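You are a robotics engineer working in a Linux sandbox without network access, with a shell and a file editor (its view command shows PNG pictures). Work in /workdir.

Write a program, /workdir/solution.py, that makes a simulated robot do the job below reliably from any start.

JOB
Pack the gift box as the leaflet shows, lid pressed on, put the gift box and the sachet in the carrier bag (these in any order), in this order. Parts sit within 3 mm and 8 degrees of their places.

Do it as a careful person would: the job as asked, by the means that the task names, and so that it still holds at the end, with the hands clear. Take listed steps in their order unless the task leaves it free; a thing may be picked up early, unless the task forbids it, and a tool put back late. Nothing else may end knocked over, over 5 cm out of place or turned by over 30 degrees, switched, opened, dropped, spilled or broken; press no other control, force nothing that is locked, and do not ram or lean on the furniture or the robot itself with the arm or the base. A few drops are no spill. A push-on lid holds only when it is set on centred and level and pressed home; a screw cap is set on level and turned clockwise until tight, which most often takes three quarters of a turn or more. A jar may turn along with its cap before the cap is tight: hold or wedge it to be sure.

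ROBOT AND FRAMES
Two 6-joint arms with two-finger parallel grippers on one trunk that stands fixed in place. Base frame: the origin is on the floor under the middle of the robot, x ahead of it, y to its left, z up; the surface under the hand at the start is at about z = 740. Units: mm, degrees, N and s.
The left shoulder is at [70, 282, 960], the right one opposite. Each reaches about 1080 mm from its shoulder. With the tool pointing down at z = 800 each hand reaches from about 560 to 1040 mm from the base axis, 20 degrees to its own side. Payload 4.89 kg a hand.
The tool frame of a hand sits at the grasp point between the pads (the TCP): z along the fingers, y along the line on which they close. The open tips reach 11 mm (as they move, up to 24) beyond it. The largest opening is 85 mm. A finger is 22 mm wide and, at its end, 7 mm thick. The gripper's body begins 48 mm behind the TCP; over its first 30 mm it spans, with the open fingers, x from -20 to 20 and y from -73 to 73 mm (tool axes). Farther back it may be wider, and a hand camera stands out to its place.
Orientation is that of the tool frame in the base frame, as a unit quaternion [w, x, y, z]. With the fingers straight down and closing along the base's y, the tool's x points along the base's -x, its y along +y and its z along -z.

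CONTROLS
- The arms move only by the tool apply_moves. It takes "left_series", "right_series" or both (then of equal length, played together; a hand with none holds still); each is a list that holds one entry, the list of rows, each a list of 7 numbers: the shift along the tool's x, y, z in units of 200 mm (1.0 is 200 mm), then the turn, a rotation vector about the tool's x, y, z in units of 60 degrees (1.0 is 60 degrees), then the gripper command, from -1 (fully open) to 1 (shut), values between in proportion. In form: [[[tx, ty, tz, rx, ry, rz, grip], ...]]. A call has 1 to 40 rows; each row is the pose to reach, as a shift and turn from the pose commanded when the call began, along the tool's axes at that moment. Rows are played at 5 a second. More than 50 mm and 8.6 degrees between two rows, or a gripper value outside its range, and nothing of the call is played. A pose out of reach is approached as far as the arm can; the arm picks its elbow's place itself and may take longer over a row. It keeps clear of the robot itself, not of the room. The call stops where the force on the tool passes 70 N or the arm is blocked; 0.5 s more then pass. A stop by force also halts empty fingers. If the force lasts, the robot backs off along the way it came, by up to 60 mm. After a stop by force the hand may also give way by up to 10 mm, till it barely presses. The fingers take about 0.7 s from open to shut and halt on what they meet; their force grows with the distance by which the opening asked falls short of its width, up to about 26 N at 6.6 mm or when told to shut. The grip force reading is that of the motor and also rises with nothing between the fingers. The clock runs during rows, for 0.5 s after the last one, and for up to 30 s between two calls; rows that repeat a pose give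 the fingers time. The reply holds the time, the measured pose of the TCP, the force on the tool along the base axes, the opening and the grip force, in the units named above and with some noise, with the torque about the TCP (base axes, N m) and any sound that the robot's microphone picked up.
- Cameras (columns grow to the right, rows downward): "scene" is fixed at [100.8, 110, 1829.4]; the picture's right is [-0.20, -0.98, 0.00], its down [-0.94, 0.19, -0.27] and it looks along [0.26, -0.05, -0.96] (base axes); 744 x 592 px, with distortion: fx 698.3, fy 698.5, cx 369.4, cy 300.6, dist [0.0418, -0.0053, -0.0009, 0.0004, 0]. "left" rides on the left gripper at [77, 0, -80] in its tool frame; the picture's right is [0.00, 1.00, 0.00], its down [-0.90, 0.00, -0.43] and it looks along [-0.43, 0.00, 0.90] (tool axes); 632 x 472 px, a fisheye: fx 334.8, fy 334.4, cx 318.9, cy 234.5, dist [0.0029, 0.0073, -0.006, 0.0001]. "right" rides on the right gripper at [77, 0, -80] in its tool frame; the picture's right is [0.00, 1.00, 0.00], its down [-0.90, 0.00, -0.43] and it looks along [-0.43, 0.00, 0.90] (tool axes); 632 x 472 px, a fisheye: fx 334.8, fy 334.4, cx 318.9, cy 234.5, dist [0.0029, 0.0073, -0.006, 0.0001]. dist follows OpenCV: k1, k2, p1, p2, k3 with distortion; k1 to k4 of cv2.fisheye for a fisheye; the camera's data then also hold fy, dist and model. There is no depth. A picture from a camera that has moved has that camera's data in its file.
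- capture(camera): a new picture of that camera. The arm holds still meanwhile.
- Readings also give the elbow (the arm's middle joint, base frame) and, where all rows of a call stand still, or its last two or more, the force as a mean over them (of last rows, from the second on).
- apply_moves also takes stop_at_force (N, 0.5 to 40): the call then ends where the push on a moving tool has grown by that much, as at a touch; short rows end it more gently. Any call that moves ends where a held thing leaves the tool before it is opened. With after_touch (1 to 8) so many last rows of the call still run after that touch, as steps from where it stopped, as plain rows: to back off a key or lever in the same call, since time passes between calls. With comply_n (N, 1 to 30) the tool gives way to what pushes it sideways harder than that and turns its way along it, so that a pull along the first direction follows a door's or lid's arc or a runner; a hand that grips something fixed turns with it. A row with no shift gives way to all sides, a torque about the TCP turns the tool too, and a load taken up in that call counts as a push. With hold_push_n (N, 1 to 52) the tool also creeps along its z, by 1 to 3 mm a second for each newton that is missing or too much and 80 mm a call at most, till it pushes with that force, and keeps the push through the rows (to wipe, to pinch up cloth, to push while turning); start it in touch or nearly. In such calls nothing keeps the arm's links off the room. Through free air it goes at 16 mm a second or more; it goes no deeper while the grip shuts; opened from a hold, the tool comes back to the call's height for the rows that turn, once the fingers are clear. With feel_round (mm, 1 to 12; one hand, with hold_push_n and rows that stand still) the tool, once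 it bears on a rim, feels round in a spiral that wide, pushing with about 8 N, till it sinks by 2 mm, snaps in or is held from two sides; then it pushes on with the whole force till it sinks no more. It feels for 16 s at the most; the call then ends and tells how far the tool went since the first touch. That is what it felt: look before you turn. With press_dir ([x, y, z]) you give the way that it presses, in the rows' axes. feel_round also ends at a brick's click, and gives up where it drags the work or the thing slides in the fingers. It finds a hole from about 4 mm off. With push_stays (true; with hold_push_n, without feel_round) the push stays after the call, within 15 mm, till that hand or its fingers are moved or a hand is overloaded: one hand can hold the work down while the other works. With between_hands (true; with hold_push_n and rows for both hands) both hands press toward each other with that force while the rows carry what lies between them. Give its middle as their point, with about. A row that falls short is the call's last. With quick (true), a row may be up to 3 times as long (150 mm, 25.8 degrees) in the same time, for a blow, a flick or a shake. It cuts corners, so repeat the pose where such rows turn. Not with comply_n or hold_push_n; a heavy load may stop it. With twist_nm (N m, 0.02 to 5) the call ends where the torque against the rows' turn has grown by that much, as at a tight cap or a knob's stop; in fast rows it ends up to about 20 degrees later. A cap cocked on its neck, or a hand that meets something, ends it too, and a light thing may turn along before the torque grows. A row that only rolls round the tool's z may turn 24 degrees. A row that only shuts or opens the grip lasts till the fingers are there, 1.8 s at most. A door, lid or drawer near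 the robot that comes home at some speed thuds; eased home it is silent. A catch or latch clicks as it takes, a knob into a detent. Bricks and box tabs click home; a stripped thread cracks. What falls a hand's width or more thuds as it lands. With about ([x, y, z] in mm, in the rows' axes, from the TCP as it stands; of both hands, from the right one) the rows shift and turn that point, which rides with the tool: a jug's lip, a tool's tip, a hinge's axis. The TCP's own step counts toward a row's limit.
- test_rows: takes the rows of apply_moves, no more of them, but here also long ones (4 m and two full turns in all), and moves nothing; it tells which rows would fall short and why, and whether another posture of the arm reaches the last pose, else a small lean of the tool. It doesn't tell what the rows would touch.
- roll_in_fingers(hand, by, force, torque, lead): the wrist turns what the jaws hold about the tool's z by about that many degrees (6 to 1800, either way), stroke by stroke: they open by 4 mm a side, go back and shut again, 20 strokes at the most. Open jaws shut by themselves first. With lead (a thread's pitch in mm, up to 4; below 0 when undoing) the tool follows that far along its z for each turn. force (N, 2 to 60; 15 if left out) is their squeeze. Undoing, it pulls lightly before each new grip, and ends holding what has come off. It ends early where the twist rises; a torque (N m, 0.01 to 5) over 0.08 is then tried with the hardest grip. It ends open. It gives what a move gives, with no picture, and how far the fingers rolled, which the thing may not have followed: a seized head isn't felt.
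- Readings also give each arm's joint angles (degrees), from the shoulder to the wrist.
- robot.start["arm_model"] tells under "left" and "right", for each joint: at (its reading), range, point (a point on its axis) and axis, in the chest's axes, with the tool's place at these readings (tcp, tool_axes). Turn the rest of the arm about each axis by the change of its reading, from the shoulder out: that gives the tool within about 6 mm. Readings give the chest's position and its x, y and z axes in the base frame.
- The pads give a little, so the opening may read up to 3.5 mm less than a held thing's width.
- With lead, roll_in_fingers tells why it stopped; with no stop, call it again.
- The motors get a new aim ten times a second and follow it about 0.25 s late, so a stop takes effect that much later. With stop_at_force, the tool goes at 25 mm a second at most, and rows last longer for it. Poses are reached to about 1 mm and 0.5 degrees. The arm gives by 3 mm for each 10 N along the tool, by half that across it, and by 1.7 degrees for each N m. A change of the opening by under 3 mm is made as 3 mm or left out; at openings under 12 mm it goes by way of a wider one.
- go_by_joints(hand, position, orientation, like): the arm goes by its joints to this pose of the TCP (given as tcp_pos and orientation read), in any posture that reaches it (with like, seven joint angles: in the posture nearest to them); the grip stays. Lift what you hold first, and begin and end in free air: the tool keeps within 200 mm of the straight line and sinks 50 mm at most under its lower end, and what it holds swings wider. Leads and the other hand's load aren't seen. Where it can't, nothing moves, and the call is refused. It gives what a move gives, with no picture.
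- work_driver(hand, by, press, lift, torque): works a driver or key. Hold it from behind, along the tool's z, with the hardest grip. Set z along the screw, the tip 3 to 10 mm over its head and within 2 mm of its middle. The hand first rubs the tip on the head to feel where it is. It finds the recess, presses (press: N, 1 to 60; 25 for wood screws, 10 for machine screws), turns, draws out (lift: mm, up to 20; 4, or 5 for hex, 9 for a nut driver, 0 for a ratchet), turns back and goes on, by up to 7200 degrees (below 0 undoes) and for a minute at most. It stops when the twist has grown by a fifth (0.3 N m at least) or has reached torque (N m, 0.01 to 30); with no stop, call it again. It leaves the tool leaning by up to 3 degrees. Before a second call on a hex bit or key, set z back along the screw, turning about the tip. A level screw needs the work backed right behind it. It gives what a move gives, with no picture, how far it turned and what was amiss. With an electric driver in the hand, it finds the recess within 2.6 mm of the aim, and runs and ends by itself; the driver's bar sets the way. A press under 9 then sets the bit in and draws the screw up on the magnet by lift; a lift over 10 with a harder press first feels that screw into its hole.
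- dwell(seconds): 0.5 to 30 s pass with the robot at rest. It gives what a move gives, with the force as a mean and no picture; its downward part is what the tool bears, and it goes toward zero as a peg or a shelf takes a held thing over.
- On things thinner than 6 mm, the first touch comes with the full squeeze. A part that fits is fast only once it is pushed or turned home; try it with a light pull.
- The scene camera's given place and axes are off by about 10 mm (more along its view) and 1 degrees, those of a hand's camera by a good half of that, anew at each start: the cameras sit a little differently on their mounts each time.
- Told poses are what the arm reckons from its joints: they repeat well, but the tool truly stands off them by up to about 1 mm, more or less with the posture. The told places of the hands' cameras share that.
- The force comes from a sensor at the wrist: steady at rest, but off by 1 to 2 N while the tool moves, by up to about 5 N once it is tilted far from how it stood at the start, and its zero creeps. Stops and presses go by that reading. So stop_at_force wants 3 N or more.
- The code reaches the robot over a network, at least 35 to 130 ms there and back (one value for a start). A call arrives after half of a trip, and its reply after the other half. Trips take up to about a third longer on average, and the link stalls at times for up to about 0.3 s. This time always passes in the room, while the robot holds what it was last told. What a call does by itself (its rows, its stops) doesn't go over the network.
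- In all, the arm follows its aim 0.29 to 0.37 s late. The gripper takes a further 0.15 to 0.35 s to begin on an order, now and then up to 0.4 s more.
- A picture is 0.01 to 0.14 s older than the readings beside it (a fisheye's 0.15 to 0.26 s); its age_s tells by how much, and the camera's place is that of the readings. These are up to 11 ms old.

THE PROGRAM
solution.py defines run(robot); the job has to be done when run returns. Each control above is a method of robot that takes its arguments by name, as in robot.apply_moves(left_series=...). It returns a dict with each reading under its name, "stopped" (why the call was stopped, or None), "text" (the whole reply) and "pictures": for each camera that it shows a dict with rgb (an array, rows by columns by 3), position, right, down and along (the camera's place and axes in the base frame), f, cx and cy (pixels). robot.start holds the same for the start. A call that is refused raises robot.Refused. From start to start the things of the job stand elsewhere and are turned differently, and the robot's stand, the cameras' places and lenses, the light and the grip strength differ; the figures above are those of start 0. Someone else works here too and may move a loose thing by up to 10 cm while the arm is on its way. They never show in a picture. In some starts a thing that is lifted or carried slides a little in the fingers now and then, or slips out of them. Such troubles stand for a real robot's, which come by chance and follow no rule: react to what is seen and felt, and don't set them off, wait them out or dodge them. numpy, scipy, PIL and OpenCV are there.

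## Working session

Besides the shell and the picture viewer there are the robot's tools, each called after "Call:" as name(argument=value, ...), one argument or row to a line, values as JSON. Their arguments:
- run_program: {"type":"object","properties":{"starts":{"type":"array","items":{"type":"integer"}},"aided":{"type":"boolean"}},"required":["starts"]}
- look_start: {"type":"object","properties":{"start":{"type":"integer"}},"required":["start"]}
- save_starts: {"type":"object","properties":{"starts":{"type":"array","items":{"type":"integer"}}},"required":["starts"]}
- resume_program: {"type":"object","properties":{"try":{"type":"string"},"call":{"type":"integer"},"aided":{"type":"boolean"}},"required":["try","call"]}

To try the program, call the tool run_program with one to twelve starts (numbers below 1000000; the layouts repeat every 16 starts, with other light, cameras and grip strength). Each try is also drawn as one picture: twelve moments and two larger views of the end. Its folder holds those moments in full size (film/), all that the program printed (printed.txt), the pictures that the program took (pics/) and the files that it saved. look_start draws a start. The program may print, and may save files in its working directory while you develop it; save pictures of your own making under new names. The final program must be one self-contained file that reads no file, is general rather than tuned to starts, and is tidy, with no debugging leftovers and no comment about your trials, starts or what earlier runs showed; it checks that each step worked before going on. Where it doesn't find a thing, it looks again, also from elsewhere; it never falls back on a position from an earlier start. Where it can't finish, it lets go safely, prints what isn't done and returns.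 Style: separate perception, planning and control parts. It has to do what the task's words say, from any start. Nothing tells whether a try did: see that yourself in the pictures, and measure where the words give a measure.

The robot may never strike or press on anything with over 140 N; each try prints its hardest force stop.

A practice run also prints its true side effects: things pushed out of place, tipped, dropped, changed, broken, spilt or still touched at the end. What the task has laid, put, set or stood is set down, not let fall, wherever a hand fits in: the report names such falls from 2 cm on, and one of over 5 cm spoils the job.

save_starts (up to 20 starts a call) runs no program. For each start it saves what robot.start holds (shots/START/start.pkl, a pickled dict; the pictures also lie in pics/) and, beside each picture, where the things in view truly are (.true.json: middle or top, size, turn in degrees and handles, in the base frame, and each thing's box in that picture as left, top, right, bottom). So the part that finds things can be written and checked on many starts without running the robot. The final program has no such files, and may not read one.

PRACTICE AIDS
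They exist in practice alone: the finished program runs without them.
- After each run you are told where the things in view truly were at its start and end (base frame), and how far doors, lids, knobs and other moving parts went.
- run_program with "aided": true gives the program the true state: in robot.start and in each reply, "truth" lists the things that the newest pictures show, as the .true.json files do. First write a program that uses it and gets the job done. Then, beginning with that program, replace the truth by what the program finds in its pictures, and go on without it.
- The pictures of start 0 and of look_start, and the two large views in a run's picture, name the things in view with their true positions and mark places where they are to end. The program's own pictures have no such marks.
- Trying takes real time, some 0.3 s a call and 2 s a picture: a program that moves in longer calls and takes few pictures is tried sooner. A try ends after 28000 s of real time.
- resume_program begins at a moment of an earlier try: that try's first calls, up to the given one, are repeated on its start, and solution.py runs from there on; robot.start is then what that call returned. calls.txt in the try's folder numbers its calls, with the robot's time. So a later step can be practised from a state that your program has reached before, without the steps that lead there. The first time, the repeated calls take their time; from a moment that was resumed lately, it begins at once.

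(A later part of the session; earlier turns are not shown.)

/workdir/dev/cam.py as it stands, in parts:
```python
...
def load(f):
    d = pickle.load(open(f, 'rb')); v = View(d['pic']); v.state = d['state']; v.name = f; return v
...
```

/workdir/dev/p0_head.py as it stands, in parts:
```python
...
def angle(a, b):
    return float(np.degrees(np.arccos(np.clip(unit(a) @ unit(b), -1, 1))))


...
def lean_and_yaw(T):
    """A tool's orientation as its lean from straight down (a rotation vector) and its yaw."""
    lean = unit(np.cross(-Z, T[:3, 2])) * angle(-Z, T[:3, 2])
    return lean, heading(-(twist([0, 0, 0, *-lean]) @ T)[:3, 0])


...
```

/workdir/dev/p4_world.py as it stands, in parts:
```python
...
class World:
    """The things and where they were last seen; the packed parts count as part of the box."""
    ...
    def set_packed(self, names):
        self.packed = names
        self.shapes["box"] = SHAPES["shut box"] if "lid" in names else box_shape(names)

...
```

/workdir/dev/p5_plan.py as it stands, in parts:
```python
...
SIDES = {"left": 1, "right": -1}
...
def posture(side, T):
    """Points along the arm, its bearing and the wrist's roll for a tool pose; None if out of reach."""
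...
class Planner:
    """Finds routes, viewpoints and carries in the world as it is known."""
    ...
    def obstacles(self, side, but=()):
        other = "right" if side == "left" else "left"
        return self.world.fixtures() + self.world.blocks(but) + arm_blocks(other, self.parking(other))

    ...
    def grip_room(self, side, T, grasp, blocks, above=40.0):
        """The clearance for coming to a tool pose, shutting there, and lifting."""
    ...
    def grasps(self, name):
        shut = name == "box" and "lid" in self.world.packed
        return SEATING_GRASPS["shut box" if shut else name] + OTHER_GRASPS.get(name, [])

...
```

```bash
cd /workdir; for s in 4 9 11 12; do echo "=== $s"; grep -E "TROUBLE|>>>|^rim|transfers|(lid|insert|box) refit [4-9]|no way" runs/021_start$s/log.txt | cut -c1-170 | uniq | head -70 | grep -vE "transfers [12] "; done
```

```text
=== 4
box refit 4 [np.float64(0.91)] 251 col 1.00 moved [-0.  0.  0.] err [ 0.  -7.8 10.6] tilt 0.8
insert refit 4 [np.float64(0.9)] 803 col 0.95 moved [-0.    0.01 -0.  ] err [ 0.5 -8.1 10.1] tilt 1.4
box refit 6 [np.float64(0.85), np.float64(0.85)] 977 col 0.96 moved [-0.36 -0.33  0.43] err [-0.2  0.  -0.1] tilt 0.0
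insert refit 6 [np.float64(0.89), np.float64(0.89)] 1614 col 0.80 moved [-0.14 -0.01 -0.06] err [-0.1 -0.3 -0.2] tilt 0.0
lid refit 6 [np.float64(0.8), np.float64(0.55), np.float64(0.47)] 679 col 0.97 moved [-0.   -0.   -0.01] err [-0.2  0.4 -0.1] tilt 174.3
rim -113 0 upright -1.00
insert transfers 4 [('right', 0.2, True), ('left', 0.2, True), ('right', 1.9, True), ('left', 1.9, True)]
face cream transfers 0 []
face cream transfers 108 [('left', 0.3, False), ('left', 0.3, False), ('left', 0.3, False), ('right', 0.8, False)]
tag transfers 8 [('left', 0.6, True), ('right', 0.6, True), ('left', 2.6, True), ('right', 2.3, True)]
>>> DROP lid row 24
TROUBLE what the hand held has slipped out w284.pkl
>>> DROP box row 0
TROUBLE what the hand held has slipped out w356.pkl
box refit 9 [np.float64(0.89), np.float64(0.89)] 1381 col 1.01 moved [-0.18  0.04  0.41] err [ 1.6 -1.3 16.1] tilt 0.0
=== 9
box refit 4 [np.float64(0.8), np.float64(0.63)] 736 col 0.94 moved [0.01 0.   0.01] err [0.8 0.7 4.5] tilt 0.2
insert refit 4 [np.float64(0.9), np.float64(0.73)] 963 col 1.00 moved [0.18 0.03 0.09] err [0.1 1.5 5.8] tilt 0.5
box refit 6 [np.float64(0.8), np.float64(0.81)] 1176 col 0.93 moved [-0.14 -0.2   0.29] err [0.5 0.5 0.2] tilt 0.0
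insert refit 6 [np.float64(0.93), np.float64(0.93)] 1376 col 0.95 moved [-0.03 -0.07  0.04] err [-0.1  0.7 -0. ] tilt 0.0
lid refit 6 [np.float64(0.88), np.float64(0.89)] 722 col 0.94 moved [-0.12 -0.07 -0.2 ] err [ 0.1  0.8 -0.6] tilt 0.0
rim 0 -124 upright 1.00
insert transfers 4 [('right', 0.7, True), ('left', 0.7, True), ('right', 1.4, True), ('left', 1.7, True)]
>>> DROP insert row 0
TROUBLE what the hand held has slipped out w101.pkl
box refit 6 [np.float64(0.92), np.float64(0.92)] 894 col 1.01 moved [0.04 0.21 0.51] err [ 2.1 -0.1  0.4] tilt 0.0
lid refit 6 [np.float64(0.91), np.float64(0.91)] 952 col 1.01 moved [ 1.16 -0.37  0.36] err [ 1.2  0.4 -0.2] tilt 0.0
rim 0 -188 upright 1.00
insert refit 6 [np.float64(0.86), np.float64(0.86)] 1822 col 1.00 moved [-0.01 -0.   -0.03] err [ 1.3 -0.1  0.1] tilt 0.0
insert transfers 4 [('left', 0.7, True), ('right', 1.4, True), ('right', 0.8, True), ('left', 1.6, True)]
soap transfers 0 []
box transfers 0 []
TROUBLE there is no room to take the soap w225.pkl
box refit 6 [np.float64(0.84), np.float64(0.84)] 1489 col 0.85 moved [ 0.12 -0.4  -0.24] err [ 0.5  0.4 -0.1] tilt 0.0
lid refit 6 [np.float64(0.9), np.float64(0.9)] 625 col 0.92 moved [-0.96  0.27 -0.43] err [ 0.3  0.7 -0.7] tilt 0.0
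rim 0 -111 upright 1.00
soap transfers 0 []
soap transfers 10 [('left', 14.5, False), ('left', 15.4, False), ('left', 15.6, False), ('left', 15.8, False)]
soap transfers 0 []
soap transfers 231 [('left', 4.7, False), ('right', 4.5, False), ('left', 8.9, False), ('left', 8.9, False)]
tag transfers 7 [('left', 0.4, True), ('right', 0.4, True), ('left', 3.4, True), ('right', 3.4, True)]
>>> DROP lid row 12
TROUBLE what the hand held has slipped out w359.pkl
box refit 9 [np.float64(0.78), np.float64(0.78)] 1473 col 0.92 moved [ 0.52 -0.24  0.3 ] err [0.8 0.4 0.2] tilt 0.0
lid refit 9 [np.float64(0.88), np.float64(0.88)] 1083 col 0.96 moved [-0.01  0.04 -0.22] err [ 0.8  0.5 -0.2] tilt 0.0
rim 0 -241 upright 1.00
>>> DROP lid row 21
TROUBLE what the hand held has slipped out w408.pkl
box refit 9 [np.float64(0.48), np.float64(0.5)] 1085 col 0.93 moved [-0.13  0.48 -0.1 ] err [0.6 0.9 0.1] tilt 0.0
lid refit 9 [np.float64(0.88), np.float64(0.88)] 1296 col 1.02 moved [ 0.03 -0.03 -0.34] err [ 0.1  0.5 -0.1] tilt 0.0
rim 0 -287 upright 1.00
lid transfers 0 []
box transfers 0 []
TROUBLE there is no room to take the lid w437.pkl
box refit 6 [np.float64(0.7), np.float64(0.7)] 684 col 0.95 moved [ 0.28  0.1  -0.09] err [0.9 1.  0. ] tilt 0.0
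lid refit 6 [np.float64(0.89), np.float64(0.88)] 866 col 0.98 moved [ 0.01  0.11 -0.28] err [ 0.1  0.6 -0.3] tilt 0.0
rim 0 -169 upright 1.00
lid transfers 0 []
box transfers 0 []
TROUBLE there is no room to take the lid w456.pkl
box refit 6 [np.float64(0.68), np.float64(0.69)] 654 col 0.90 moved [ 0.16 -0.61 -0.08] err [ 1.1  0.3 -0.1] tilt 0.0
lid refit 6 [np.float64(0.82), np.float64(0.82)] 869 col 0.99 moved [ 0.16 -0.17  0.  ] err [ 0.2  0.5 -0.3] tilt 0.0
rim 0 -166 upright 1.00
lid transfers 0 []
box transfers 0 []
TROUBLE there is no room to take the lid w474.pkl
box refit 6 [np.float64(0.76), np.float64(0.76)] 696 col 0.91 moved [0.06 0.29 0.04] err [ 1.1  0.6 -0. ] tilt 0.0
lid refit 6 [np.float64(0.86), np.float64(0.86)] 810 col 0.99 moved [-0.1   0.09  0.01] err [ 0.1  0.5 -0.3] tilt 0.0
rim 0 -174 upright 1.00
lid transfers 0 []
box transfers 0 []
TROUBLE there is no room to take the lid w493.pkl
box refit 6 [np.float64(0.75), np.float64(0.75)] 661 col 0.96 moved [-0.51 -0.28 -0.04] err [ 0.6  0.4 -0. ] tilt 0.0
lid refit 6 [np.float64(0.91), np.float64(0.9)] 866 col 1.01 moved [-0.13  0.04 -0.06] err [ 0.   0.6 -0.4] tilt 0.0
rim 0 -174 upright 1.00
lid transfers 0 []
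box transfers 0 []
TROUBLE there is no room to take the lid w511.pkl
box refit 6 [np.float64(0.68), np.float64(0.68)] 650 col 0.89 moved [0.27 0.07 0.04] err [ 0.9  0.4 -0. ] tilt 0.0
lid refit 6 [np.float64(0.82), np.float64(0.82)] 865 col 0.99 moved [ 0.08 -0.26  0.02] err [ 0.1  0.3 -0.4] tilt 0.0
=== 11
box refit 4 [np.float64(0.71), np.float64(0.67)] 467 col 0.91 moved [-0.19 -0.05 -1.7 ] err [6.1 0.9 0. ] tilt 0.0
insert refit 4 [np.float64(0.75), np.float64(0.75)] 944 col 0.97 moved [-0.38 -1.51 -5.14] err [6.7 0.2 0.1] tilt 0.0
box refit 5 [np.float64(0.9), np.float64(0.9)] 834 col 0.98 moved [-0.5  -0.69  0.32] err [-0.4 -0.7 -0.1] tilt 0.0
insert refit 5 [np.float64(0.93), np.float64(0.93)] 1387 col 0.83 moved [-0.21 -0.37 -0.18] err [-0.4 -0.1 -0.2] tilt 0.0
lid refit 5 [np.float64(0.91), np.float64(0.59), np.float64(0.52)] 506 col 1.01 moved [-0.01 -0.01  0.02] err [-0.8  0.1  0.1] tilt 173.6
rim -74 0 upright -0.99
insert transfers 4 [('right', 0.2, True), ('left', 0.3, True), ('right', 1.8, True), ('left', 1.8, True)]
>>> DROP insert row 0
TROUBLE what the hand held has slipped out w098.pkl
box refit 8 [np.float64(0.97), np.float64(0.97)] 1160 col 1.02 moved [-0.04 -0.18 -0.04] err [-0.6  0.6 -0. ] tilt 0.0
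lid refit 8 [np.float64(0.9), np.float64(0.59), np.float64(0.35)] 957 col 1.00 moved [-0.36  0.48  0.99] err [-1.2  0.6  1.1] tilt 6.3
rim 0 -194 upright 0.99
insert refit 8 [np.float64(0.92), np.float64(0.92)] 2100 col 0.99 moved [0.04 0.01 0.02] err [-1.3  1.2 -0.1] tilt 0.0
insert transfers 4 [('left', 0.3, True), ('right', 0.2, True), ('right', 1.8, True), ('left', 1.7, True)]
clay mask transfers 0 []
clay mask transfers 56 [('left', 0.5, False), ('left', 0.8, False), ('left', 1.2, False), ('left', 1.3, False)]
TROUBLE there is no room to take the clay mask this way w187.pkl
box refit 6 [np.float64(0.74), np.float64(0.74)] 1491 col 0.82 moved [ 1.03 -0.11  0.03] err [ 0.   0.2 -0.1] tilt 0.0
lid refit 6 [np.float64(0.86), np.float64(0.53), np.float64(0.48)] 551 col 1.02 moved [ 0.85 -0.31 -0.04] err [-0.3  0.3  1.1] tilt 7.6
rim 0 -90 upright 0.99
clay mask transfers 0 []
clay mask transfers 57 [('left', 0.6, False), ('left', 1.4, False), ('left', 1.5, False), ('left', 0.8, False)]
TROUBLE what the hand held has slipped out w223.pkl
box refit 9 [np.float64(0.81), np.float64(0.82)] 1994 col 0.84 moved [-0.38  0.05  0.04] err [-0.4  0.2 -0. ] tilt 0.0
lid refit 9 [np.float64(0.86), np.float64(0.56), np.float64(0.36)] 1175 col 1.02 moved [-0.51  0.01 -0.54] err [-0.8  0.3  0.5] tilt 6.7
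rim 0 -229 upright 0.99
no way from [297.  163.4 878.6] (array([-1.68, 14.86,  0.  ]), -173.2942202072198) to [283.55 161.62 870.69] (array([-0.,  0.,  0.]), 97.16990540074703)
TROUBLE there is no free way for the right hand w261.pkl
box refit 4 [np.float64(0.82), np.float64(0.82)] 1280 col 0.86 moved [-0.6   0.79  0.04] err [-1.  1.  0.] tilt 0.0
lid refit 4 [np.float64(0.91), np.float64(0.53), np.float64(0.37)] 539 col 1.02 moved [-0.33  0.26  0.48] err [-1.2  0.5  1. ] tilt 6.5
rim 0 -97 upright 0.99
no way from [296.3 164.5 877.7] (array([-1.96, 14.95,  0.  ]), -172.01817380314046) to [283.54 161.61 870.7 ] (array([ 0.,  0., -0.]), 98.74735796188361)
TROUBLE there is no free way for the right hand w281.pkl
box refit 5 [np.float64(0.74), np.float64(0.74)] 1177 col 0.81 moved [0.11 0.17 0.13] err [-0.9  1.2  0.1] tilt 0.0
lid refit 5 [np.float64(0.88), np.float64(0.53), np.float64(0.36)] 472 col 1.02 moved [0.03 0.17 0.06] err [-1.1  0.7  1.1] tilt 7.0
rim 0 -92 upright 0.99
night cream transfers 0 []
night cream transfers 130 [('left', 6.8, False), ('left', 6.9, False), ('left', 7.1, False), ('left', 7.1, False)]
night cream transfers 0 []
night cream transfers 193 [('left', 2.7, False), ('left', 3.4, False), ('left', 3.4, False), ('right', 3.4, False)]
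TROUBLE the night cream is not where it was w358.pkl
box refit 9 [np.float64(0.78), np.float64(0.78)] 2140 col 0.88 moved [ 0.55 -0.27 -0.04] err [-0.2  0.1 -0. ] tilt 0.0
lid refit 9 [np.float64(0.91), np.float64(0.57), np.float64(0.39)] 951 col 1.02 moved [ 0.55 -0.57 -0.19] err [0.4 0.1 0.9] tilt 6.7
rim 0 -200 upright 0.99
night cream transfers 0 []
night cream transfers 193 [('left', 2.7, False), ('right', 3.4, False), ('left', 3.4, False), ('left', 3.4, False)]
tag transfers 4 [('right', 0.5, True), ('left', 0.7, True), ('left', 2.6, True), ('left', 4.5, True)]
>>> DROP lid row 15
TROUBLE what the hand held has slipped out w508.pkl
box refit 8 [np.float64(0.45), np.float64(0.44)] 979 col 0.86 moved [ 0.99  0.82 -0.02] err [-1.3  1.2 -0. ] tilt 0.0
lid refit 8 [np.float64(0.79), np.float64(0.79)] 1191 col 0.97 moved [ 0.1   0.   -0.52] err [-0.3  0.4 -0.1] tilt 180.0
rim -299 0 upright -1.00
lid transfers 0 []
box transfers 0 []
TROUBLE there is no room to take the lid w535.pkl
box refit 5 [np.float64(0.63), np.float64(0.62)] 513 col 0.96 moved [ 0.   -0.53  0.06] err [-1.2  0.7  0. ] tilt 0.0
lid refit 5 [np.float64(0.79), np.float64(0.8)] 567 col 1.01 moved [ 0.57  0.17 -0.42] err [ 0.3  0.6 -0.6] tilt 0.0
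rim 0 -137 upright 1.00
lid transfers 0 []
box transfers 0 []
TROUBLE there is no room to take the lid w550.pkl
box refit 4 [np.float64(0.52), np.float64(0.63)] 396 col 0.95 moved [-0.13 -0.1  -0.02] err [-1.4  0.6  0. ] tilt 0.0
lid refit 4 [np.float64(0.84), np.float64(0.83)] 565 col 1.00 moved [-0.11  0.14  0.05] err [ 0.2  0.7 -0.5] tilt 0.0
=== 12
box refit 4 [np.float64(0.89)] 174 col 0.99 moved [-0.    0.01  0.01] err [-5.8 -3.2  8.1] tilt 1.1
insert refit 4 [np.float64(0.87)] 904 col 1.01 moved [-0.04 -0.08 -0.13] err [-5.3 -1.8 11.5] tilt 0.9
box refit 5 [np.float64(0.86), np.float64(0.86)] 805 col 0.92 moved [-0.22 -0.47  0.16] err [ 0.  -0.9 -0.1] tilt 0.0
insert refit 5 [np.float64(0.94), np.float64(0.94)] 1329 col 0.87 moved [-0.14 -0.25 -0.17] err [ 0.1 -0.1 -0.2] tilt 0.0
lid refit 5 [np.float64(0.89), np.float64(0.89)] 654 col 1.00 moved [-0.1  -0.05 -0.13] err [-0.8  0.  -0.6] tilt 0.0
rim 0 -113 upright 1.00
box refit 6 [np.float64(0.88), np.float64(0.88)] 936 col 1.00 moved [ 0.35 -0.24  0.06] err [0.4 0.4 0.1] tilt 0.0
insert refit 6 [np.float64(0.93), np.float64(0.92)] 1482 col 0.86 moved [ 0.35  0.01 -0.02] err [ 0.4  1.  -0.1] tilt 0.0
lid refit 6 [np.float64(0.94), np.float64(0.94)] 658 col 1.02 moved [ 0.45  0.87 -0.02] err [-0.4  0.9 -0.6] tilt 0.0
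rim 0 -132 upright 1.00
insert transfers 4 [('right', 0.2, True), ('left', 0.2, True), ('right', 2.0, True), ('left', 1.9, True)]
>>> DROP insert row 0
TROUBLE what the hand held has slipped out w113.pkl
box refit 9 [np.float64(0.94), np.float64(0.94)] 1210 col 1.02 moved [-0.4   0.05  0.43] err [-0.   0.4  0.5] tilt 0.0
lid refit 9 [np.float64(0.78), np.float64(0.78)] 1182 col 0.89 moved [-0.08 -0.2   0.28] err [-0.5  0.7 -0.4] tilt 0.0
rim 0 -252 upright 1.00
insert refit 9 [np.float64(0.82), np.float64(0.82)] 2261 col 0.94 moved [-0.02  0.   -0.08] err [-0.8  0.6  0.2] tilt 0.0
insert transfers 4 [('left', 0.6, True), ('right', 0.5, True), ('right', 2.4, True), ('left', 2.1, True)]
>>> DROP lid row 14
TROUBLE what the hand held has slipped out w323.pkl
box refit 9 [np.float64(0.7), np.float64(0.74)] 1122 col 0.94 moved [ 0.41 -0.26  0.03] err [-0.8  0.8  0. ] tilt 0.0
lid refit 9 [np.float64(0.86), np.float64(0.86)] 1164 col 1.02 moved [-0.05 -0.03 -0.25] err [-0.7  0.6 -0.2] tilt 180.0
rim 169 0 upright -1.00
lid transfers 0 []
lid transfers 38 [('right', 9.8, False), ('right', 10.1, False), ('right', 10.1, False), ('right', 10.1, False)]
lid transfers 0 []
lid transfers 108 [('left', 3.3, False), ('right', 3.7, False), ('right', 3.7, False), ('left', 3.7, False)]
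>>> DROP lid row 19
TROUBLE what the hand held has slipped out w422.pkl
>>> DROP box row 0
TROUBLE what the hand held has slipped out w494.pkl
box refit 9 [np.float64(0.89), np.float64(0.89)] 1452 col 1.00 moved [0.02 0.07 0.07] err [-0.3  1.2 16.4] tilt 0.0
```

```bash
cd /workdir; cat > dev/t_dump.py <<'E'
exec(open('/workdir/dev/lib.py').read())
def load_world(f):
    d=pickle.load(open(f,'rb')); w=World(); w.set_packed(d['packed']); w.poses=d['poses']; w.side_wall=d['side_wall']
    return w,Planner(w),d
def why(w,pl,name):
    T0=w.poses[name]
    for side in SIDES:
        blocks=pl.obstacles(side,[name])
        for S in w.shapes[name].symmetries:
            for k,g in enumerate(pl.grasps(name)):
                tool=T0@S@g.T; lean=angle(tool[:3,2],-Z)
                if lean<63 and abs(tool[2,1])<0.4:
                    arm=posture(side,tool)
                    print(side,k,'w%.0f lean %.0f yaw %.0f'%(g.width,lean,lean_and_yaw(tool)[1]),'noarm' if arm is None else 'roll %.0f room %.1f'%(arm.roll,pl.grip_room(side,tool,g,blocks)))
E
python3 - <<'E'
exec(open('/workdir/dev/t_dump.py').read())
w,pl,d=load_world('runs/021_start9/w225.pkl')
print(w.poses['soap'], w.poses['mat'][:3,3])
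why(w,pl,'soap')
E
grep -n -A32 "soap transfers 10" runs/021_start9/log.txt | cut -c1-170
```

```text
[[ -0.    -0.52  -0.86 202.54]
 [ -0.     0.86  -0.52 301.45]
 [  1.     0.    -0.   747.68]
 [  0.     0.     0.     1.  ]] [359.6  154.27 743.56]
left 1 w32 lean 60 yaw 31 noarm
left 2 w32 lean 60 yaw 31 noarm
left 5 w32 lean 45 yaw 31 noarm
left 6 w32 lean 45 yaw 31 noarm
left 9 w32 lean 30 yaw 31 noarm
left 10 w32 lean 30 yaw 31 noarm
left 13 w32 lean 0 yaw 31 noarm
left 14 w32 lean 0 yaw 31 noarm
left 17 w32 lean 30 yaw 31 noarm
left 18 w32 lean 30 yaw 31 noarm
left 21 w32 lean 45 yaw 31 roll 6 room -1.5
left 22 w32 lean 45 yaw 31 roll 6 room 1.5
left 25 w32 lean 60 yaw 31 roll 4 room -29.2
left 26 w32 lean 60 yaw 31 roll 4 room -29.1
left 47 w40 lean 0 yaw 121 noarm
left 3 w32 lean 60 yaw -149 noarm
left 4 w32 lean 60 yaw -149 noarm
left 7 w32 lean 45 yaw -149 noarm
left 8 w32 lean 45 yaw -149 noarm
left 11 w32 lean 30 yaw -149 noarm
left 12 w32 lean 30 yaw -149 noarm
left 15 w32 lean 0 yaw -149 noarm
left 16 w32 lean 0 yaw -149 noarm
left 19 w32 lean 30 yaw -149 noarm
left 20 w32 lean 30 yaw -149 noarm
left 23 w32 lean 45 yaw -149 roll -174 room -1000.0
left 24 w32 lean 45 yaw -149 roll -174 room -1000.0
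left 27 w32 lean 60 yaw -149 roll -176 room -1000.0
left 28 w32 lean 60 yaw -149 roll -176 room -1000.0
right 1 w32 lean 60 yaw 31 roll 32 room -30.3
right 2 w32 lean 60 yaw 31 roll 32 room -26.3
right 5 w32 lean 45 yaw 31 roll 38 room -7.8
right 6 w32 lean 45 yaw 31 roll 39 room -7.5
right 9 w32 lean 30 yaw 31 roll 40 room -12.9
right 10 w32 lean 30 yaw 31 roll 41 room -12.7
right 13 w32 lean 0 yaw 31 roll 37 room -113.4
right 14 w32 lean 0 yaw 31 roll 37 room -116.3
right 17 w32 lean 30 yaw 31 roll 28 room -65.6
right 18 w32 lean 30 yaw 31 roll 28 room -65.9
right 21 w32 lean 45 yaw 31 roll 22 room -38.9
right 22 w32 lean 45 yaw 31 roll 22 room -41.5
right 25 w32 lean 60 yaw 31 noarm
right 26 w32 lean 60 yaw 31 noarm
right 47 w40 lean 0 yaw 121 roll -53 room -113.1
right 3 w32 lean 60 yaw -149 roll -148 room -5.8
right 4 w32 lean 60 yaw -149 roll -148 room -4.2
right 7 w32 lean 45 yaw -149 roll -142 room -25.4
right 8 w32 lean 45 yaw -149 roll -141 room -24.4
right 11 w32 lean 30 yaw -149 roll -140 room -40.5
right 12 w32 lean 30 yaw -149 roll -139 room -42.3
right 15 w32 lean 0 yaw -149 roll -143 room -113.4
right 16 w32 lean 0 yaw -149 roll -143 room -116.3
right 19 w32 lean 30 yaw -149 roll -152 room -65.6
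right 20 w32 lean 30 yaw -149 roll -152 room -65.9
right 23 w32 lean 45 yaw -149 roll -158 room -34.2
right 24 w32 lean 45 yaw -149 roll -158 room -37.4
right 27 w32 lean 60 yaw -149 noarm
right 28 w32 lean 60 yaw -149 noarm
319:soap transfers 10 [('left', 14.5, False), ('left', 15.4, False), ('left', 15.6, False), ('left', 15.8, False)]
320-#248 t432.1 left  [207.4, 290.5, 858.3] F [-0.1, -0.5, 0.1] w 69.9 0.1  
321-#249 capture left
322-soap refit 1 [np.float64(0.92), np.float64(0.8)] 138 col 1.01 moved [-0.39 -0.04  0.04] err [-0.5  0.3 -0.4] tilt 90.0
323-soap newest 0.82 138
324-#250 t433.8 left  [207.5, 290.5, 858.3] F [-0.2, -0.2, 0.4] w 48.1 0.0  
325-#252 t441.1 left  [262.0, 338.2, 820.7] F [-1.6, -0.7, 1.3] w 48.1 0.0  
326-#253 capture left
327-soap refit 2 [np.float64(0.86), np.float64(0.85)] 270 col 1.02 moved [ 0.61 -0.06 -0.06] err [ 0.1  0.3 -0.4] tilt 90.0
328-soap newest 0.87 132
329-#254 t443.1 left  [236.0, 324.2, 787.6] F [-1.6, -0.5, 0.9] w 48.1 0.0  
330-#255 capture left
331-soap refit 3 [np.float64(0.86), np.float64(0.85)] 402 col 1.02 moved [0.03 0.26 0.06] err [ 0.1  0.5 -0.4] tilt 90.0
332-soap newest 0.83 132
333-#256 t446.0 left {'stop_at_force': 6} [218.0, 312.2, 766.9] F [-1.6, -0.4, 0.9] M [0.04, -0.14, 0.05] w 48.1 0.1  
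334-#257 t448.4 left  [218.0, 312.2, 767.0] F [-1.4, -0.6, 1.1] w 32.0 15.0  
335-TRUTH soap [201.0, 301.0, 748.0] -> [200.0, 301.0, 773.0] 90
336-#258 t450.2 left  [217.8, 312.0, 792.5] F [-1.2, -0.8, -0.1] w 32.0 15.0  
337-soap lifted, error [ 0.42 -0.    0.25  0.   -0.01  0.  ]
338-TRUTH soap [200.0, 301.0, 773.0] -> [359.0, 19.0, 780.0] 90
339-#260 t457.8 left  [373.3, 5.0, 799.1] F [-0.3, -1.1, 0.3] w 32.0 15.1  
340-#261 capture left
341-soap in hand [ 0.19  0.08 -0.4  -0.11 -1.2   0.18] s 0.92 55
342-TRUTH soap [359.0, 19.0, 780.0] -> [359.0, 20.0, 764.0] 89
343-#262 t459.3 left  [373.7, 5.1, 782.3] F [-0.2, -0.7, 1.0] w 32.0 14.8  
344-TRUTH soap [359.0, 20.0, 764.0] -> [359.0, 19.0, 755.0] 89
345-#263 t461.4 left {'stop_at_force': 3.5} [374.0, 4.8, 773.4] F [0.1, -0.8, 2.0] M [0.05, -0.02, 0.01] w 32.0 15.0 stopped in row 8 (left hand): the force on the tool c
346-#264 t462.9 left  [374.0, 4.8, 773.5] F [0.0, -0.8, 1.3] w 44.4 0.1  
347-#265 t465.2 left  [402.3, -23.2, 811.5] F [-0.5, -0.3, 0.4] w 44.4 0.1  
348-soap transfers 0 []
349-soap transfers 231 [('left', 4.7, False), ('right', 4.5, False), ('left', 8.9, False), ('left', 8.9, False)]
350-#269 t484.8 left  [351.2, 10.6, 865.3] F [0.2, -0.2, -0.1] w 43.9 0.1  
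351-#270 capture left
```

```bash
cd /workdir; awk '/===== pack the clay mask 0/{f=1} /===== pack the night/{f=0} f' runs/021_start11/log.txt | grep -vE "capture|^(box|lid|sachet|night cream|soap|tag) refit|^rim|^print" | cut -c1-190 | head -110
```

```text
===== pack the clay mask 0 
clay mask transfers 0 []
clay mask transfers 56 [('left', 0.5, False), ('left', 0.8, False), ('left', 1.2, False), ('left', 1.3, False)]
#182 t315.7 left  [217.4, 302.7, 911.3] F [0.5, 0.3, -0.1] w 70.8 0.1  
clay mask refit 1 [np.float64(0.78), np.float64(0.44)] 145 col 0.98 moved [-0.19 -1.54  0.27] err [-1.  -0.3  2.2] tilt 16.0
clay mask newest 0.78 145
#184 t317.3 left  [216.4, 302.5, 911.2] F [1.1, 0.4, 0.3] w 52.8 0.1  
#186 t323.9 left  [260.3, 317.2, 854.8] F [0.5, 0.5, 0.4] w 52.8 0.0  
clay mask refit 2 [np.float64(0.79), np.float64(0.36)] 273 col 1.00 moved [ 0.81  0.64 -1.55] err [-0.2  0.4  0.7] tilt 16.4
clay mask newest 0.81 128
TROUBLE there is no room to take the clay mask this way w187.pkl
===== pack the clay mask 1 recover
#188 t326.4 left {'stop_at_force': 8} [268.6, 313.2, 885.3] F [0.2, 0.4, -0.3] M [0.0, 0.05, 0.03] w 52.8 0.1  
#190 t330.4 left  [367.1, -111.2, 958.7] F [0.5, 0.4, -0.2] w 52.8 0.1  
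#193 t332.8 left  [366.2, 77.6, 961.4] F [0.4, -0.2, -0.4] w 52.8 0.0  
#196 t335.2 left  [386.4, 267.3, 960.9] F [-0.1, 0.1, -0.3] w 52.8 0.0  
#199 t340.5 left  [371.6, 278.6, 959.5] F [0.7, 0.5, 0.2] w 52.8 0.1  
#202 t343.5 left  [350.5, -1.2, 961.1] F [0.5, 1.2, -0.1] w 52.8 0.0  
#205 t348.2 left  [405.9, 210.9, 962.0] F [0.9, 0.8, -0.2] w 52.8 0.1  
clay mask refit 6 [np.float64(0.78), np.float64(0.43)] 385 col 0.95 moved [-0.13  0.48  0.19] err [-0.3  0.8  0.9] tilt 15.0
===== pack the clay mask 1 
clay mask transfers 0 []
clay mask transfers 57 [('left', 0.6, False), ('left', 1.4, False), ('left', 1.5, False), ('left', 0.8, False)]
#210 t370.0 left  [213.6, 303.8, 910.2] F [0.8, 0.0, 0.7] w 52.8 0.2  
clay mask refit 1 [np.float64(0.83), np.float64(0.38)] 145 col 0.97 moved [-0.29 -0.61  0.41] err [-0.6  0.2  1.3] tilt 15.6
clay mask newest 0.83 145
#213 t376.3 left  [267.8, 325.7, 850.5] F [0.6, 0.3, 0.0] w 52.8 0.0  
clay mask refit 2 [np.float64(0.76), np.float64(0.39)] 273 col 0.99 moved [ 1.2   0.85 -1.64] err [ 0.6  1.1 -0.4] tilt 15.4
clay mask newest 0.69 128
#215 t378.2 left  [252.2, 328.8, 808.1] F [0.0, -0.4, 0.7] w 52.8 0.0  
clay mask refit 3 [np.float64(0.75), np.float64(0.36)] 353 col 0.98 moved [ 0.12 -0.02  0.46] err [0.7 1.1 0.1] tilt 13.9
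clay mask newest 0.84 80
#217 t380.9 left {'stop_at_force': 6} [243.0, 329.4, 780.4] F [0.1, -0.1, 0.3] M [0.05, 0.03, 0.04] w 52.8 0.1  
#218 t382.4 left  [243.0, 329.4, 780.5] F [0.0, 0.2, 0.6] w 33.5 13.5  
TRUTH clay mask [236.0, 332.0, 763.0] -> [236.0, 331.0, 788.0] 15
#219 t384.0 left  [242.9, 329.4, 804.9] F [-0.2, 0.5, -0.6] w 33.5 14.0  
clay mask lifted, error [ 0.65 -0.    0.54  0.    0.43 -0.  ]
TRUTH clay mask [236.0, 331.0, 788.0] -> [285.0, 161.0, 766.0] 0
#221 t387.2 left  [307.7, 97.9, 824.5] F [0.6, 0.3, 0.3] w 29.6 0.0 stopped in row 13 (left hand): the held thing left the tool; the commanded pose is now the measured one ['stopped in row 1
#222 t388.3 left  [307.8, 97.7, 824.7] F [0.0, 0.3, 0.2] w 26.4 0.0  
#223 t389.3 left  [307.8, 97.8, 824.7] F [-0.1, 0.1, 0.1] w 23.6 0.0  
TROUBLE what the hand held has slipped out w223.pkl
===== pack the clay mask 2 recover
#224 t391.5 left {'stop_at_force': 8} [319.1, 89.8, 853.2] F [0.7, 0.0, 0.4] M [0.03, 0.1, 0.03] w 23.6 0.1  
#226 t394.3 left  [382.2, -106.9, 959.0] F [1.1, -0.2, 0.4] w 23.6 0.0  
#229 t396.7 left  [375.8, 79.7, 961.2] F [0.4, 0.1, 0.1] w 23.6 0.1  
#232 t399.1 left  [395.5, 268.8, 961.1] F [0.6, -0.2, 0.3] w 23.6 0.1  
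#235 t404.4 left  [374.8, 263.7, 959.9] F [1.2, 0.3, 0.7] w 23.6 0.1  
#238 t407.5 left  [351.2, -8.4, 963.0] F [0.5, 0.5, 0.3] w 23.6 0.0  
#241 t411.9 left  [406.5, 210.8, 963.2] F [0.3, -0.3, -0.3] w 23.6 0.1  
#244 t418.7 left  [325.9, 87.1, 888.3] F [0.9, 0.5, 0.2] w 23.6 0.1  
#245 t420.7 left  [318.8, 76.6, 882.0] F [1.3, 0.5, 0.5] w 23.6 0.0  
#248 t425.6 left  [285.8, 95.3, 885.0] F [1.2, 0.2, -0.3] w 23.6 0.1  
#251 t430.6 left  [292.0, 134.0, 882.0] F [0.5, 0.2, -0.5] w 23.6 0.2  
clay mask SEAT [-0.13 -0.52 -2.8   1.01  0.08 -0.03] rise -2.5 s 0.38 391 col 0.07
clay mask refit 9 [np.float64(0.72), np.float64(0.71)] 1004 col 0.99 moved [ 0.12  0.18 -0.56] err [-0.5  0.4  0.2] tilt 0.0
===== pack the clay mask 2 
clay mask transfers 2 [('right', -0.1, True), ('left', 0.7, True)]
#254 t442.2 left  [268.2, 689.4, 1080.5] F [0.5, -0.3, 0.1] w 23.6 0.0  
#258 t449.1 right  [300.7, 45.7, 919.0] F [-0.2, -1.7, 1.0] w 0.0 26.5  
#259 t452.5 right  [297.0, 163.4, 878.5] F [0.2, -1.4, 1.7] w 0.0 25.8  
clay mask refit 1 [np.float64(0.75), np.float64(0.72)] 141 col 1.00 moved [-0.91  0.19 -0.44] err [-1.4  0.6 -0.2] tilt 0.0
clay mask newest 0.73 141
#261 t454.5 right  [297.0, 163.4, 878.6] F [0.1, -1.6, 1.7] w 52.4 0.0  
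no way from [297.  163.4 878.6] (array([-1.68, 14.86,  0.  ]), -173.2942202072198) to [283.55 161.62 870.69] (array([-0.,  0.,  0.]), 97.16990540074703)
TROUBLE there is no free way for the right hand w261.pkl
===== pack the clay mask 3 recover
#262 t457.5 right {'stop_at_force': 8} [304.7, 164.2, 909.5] F [-0.4, -1.4, 0.9] M [0.18, -0.11, -0.05] w 52.4 0.1  
#264 t465.2 right  [319.3, 43.9, 931.8] F [0.0, -0.8, 0.3] w 52.4 0.0  
#265 t470.9 right  [332.8, -74.2, 953.9] F [-0.3, -0.6, 0.2] w 52.4 0.0  
#266 t474.3 right  [335.8, -97.1, 958.8] F [-0.4, 0.1, 0.1] w 52.4 0.0  
#269 t476.5 right  [355.7, 80.2, 961.9] F [-0.3, -1.0, 0.4] w 52.4 0.1  
#272 t480.9 right  [356.2, 11.8, 961.8] F [-0.2, -0.6, 0.0] w 52.4 0.1  
#275 t486.4 right  [407.5, 209.4, 961.8] F [-0.1, -1.8, 0.6] w 52.4 0.0  
clay mask refit 4 [np.float64(0.74), np.float64(0.72)] 437 col 1.00 moved [0.18 0.4  0.03] err [-1.3  1.  -0.2] tilt 0.0
===== pack the clay mask 3 
clay mask transfers 2 [('right', 0.0, True), ('left', 0.7, True)]
#280 t496.4 right  [296.3, 164.5, 877.7] F [-0.2, -1.1, 1.2] w 52.4 0.1  
clay mask refit 1 [np.float64(0.73), np.float64(0.71)] 141 col 1.00 moved [-0.19 -0.42 -0.03] err [-1.5  0.6 -0.2] tilt 0.0
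clay mask newest 0.71 141
no way from [296.3 164.5 877.7] (array([-1.96, 14.95,  0.  ]), -172.01817380314046) to [283.54 161.61 870.7 ] (array([ 0.,  0., -0.]), 98.74735796188361)
TROUBLE there is no free way for the right hand w281.pkl
===== pack the clay mask 4 recover
#282 t499.9 right {'stop_at_force': 8} [304.5, 165.1, 907.6] F [-0.3, -1.6, 0.4] M [0.19, -0.09, -0.07] w 52.4 0.1  
#284 t507.2 right  [337.2, 16.4, 934.6] F [-0.4, -0.3, 0.4] w 52.4 0.0  
#285 t513.8 right  [366.2, -111.1, 958.7] F [-0.4, -0.3, 0.7] w 52.4 0.1  
#288 t516.2 right  [365.8, 77.6, 962.7] F [-0.6, -0.7, 1.2] w 52.4 0.1  
#291 t518.7 right  [386.3, 267.3, 960.9] F [0.4, -1.1, 0.9] w 52.4 0.1  
#294 t523.7 right  [349.8, -1.4, 961.7] F [0.1, -0.1, 0.3] w 52.4 0.0  
#297 t528.1 right  [406.2, 211.2, 963.6] F [-0.2, -1.4, 0.6] w 52.4 0.0  
clay mask refit 5 [np.float64(0.69), np.float64(0.71)] 413 col 1.00 moved [-0.05  0.23  0.09] err [-1.5  0.8 -0.1] tilt 0.0
===== pack the clay mask 4 
clay mask transfers 2 [('left', 0.7, True), ('right', 0.0, True)]
#300 t536.6 right  [310.0, -403.6, 1069.6] F [0.0, -0.5, 0.3] w 52.4 0.1  
#304 t545.5 left  [273.6, 172.3, 875.7] F [0.0, 0.3, 0.4] w 23.6 0.1  
clay mask refit 1 [np.float64(0.75), np.float64(0.72)] 141 col 1.00 moved [ 1.54 -1.36 -0.08] err [ 0.  -0.5 -0.2] tilt 0.0
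clay mask newest 0.73 141
#306 t547.0 left  [273.6, 172.3, 875.7] F [0.0, 0.1, 0.5] w 52.4 0.1  
#308 t552.6 left  [284.9, 160.5, 870.9] F [0.9, -0.1, 1.0] w 52.4 0.1  
clay mask refit 2 [np.float64(0.76), np.float64(0.7)] 278 col 1.00 moved [-0.13  0.51  0.18] err [-0.1 -0.   0. ] tilt 0.0
clay mask newest 0.70 137
#310 t554.4 left  [284.6, 161.0, 825.9] F [0.5, 0.0, 0.1] w 52.4 0.0  
clay mask refit 3 [np.float64(0.77), np.float64(0.71)] 417 col 1.00 moved [-0.18  0.63  0.06] err [-0.3  0.6  0.1] tilt 0.0
clay mask newest 0.72 139
#312 t557.1 left {'stop_at_force': 6} [285.0, 161.8, 795.7] F [0.7, -0.1, 0.5] M [0.04, 0.12, 0.02] w 52.4 0.1  
#313 t559.1 left  [285.0, 161.9, 796.0] F [0.8, 0.1, 1.4] w 34.0 13.4  
TRUTH clay mask [284.0, 161.0, 766.0] -> [284.0, 161.0, 791.0] 1
#314 t560.7 left  [284.6, 162.1, 821.1] F [0.5, 0.1, -0.2] w 34.0 13.8  
clay mask lifted, error [ 0.35 -0.    0.05  0.   -0.07 -0.  ]
#316 t564.9 left  [451.0, 16.5, 878.5] F [-0.1, 0.2, 0.3] w 34.0 13.9  
```

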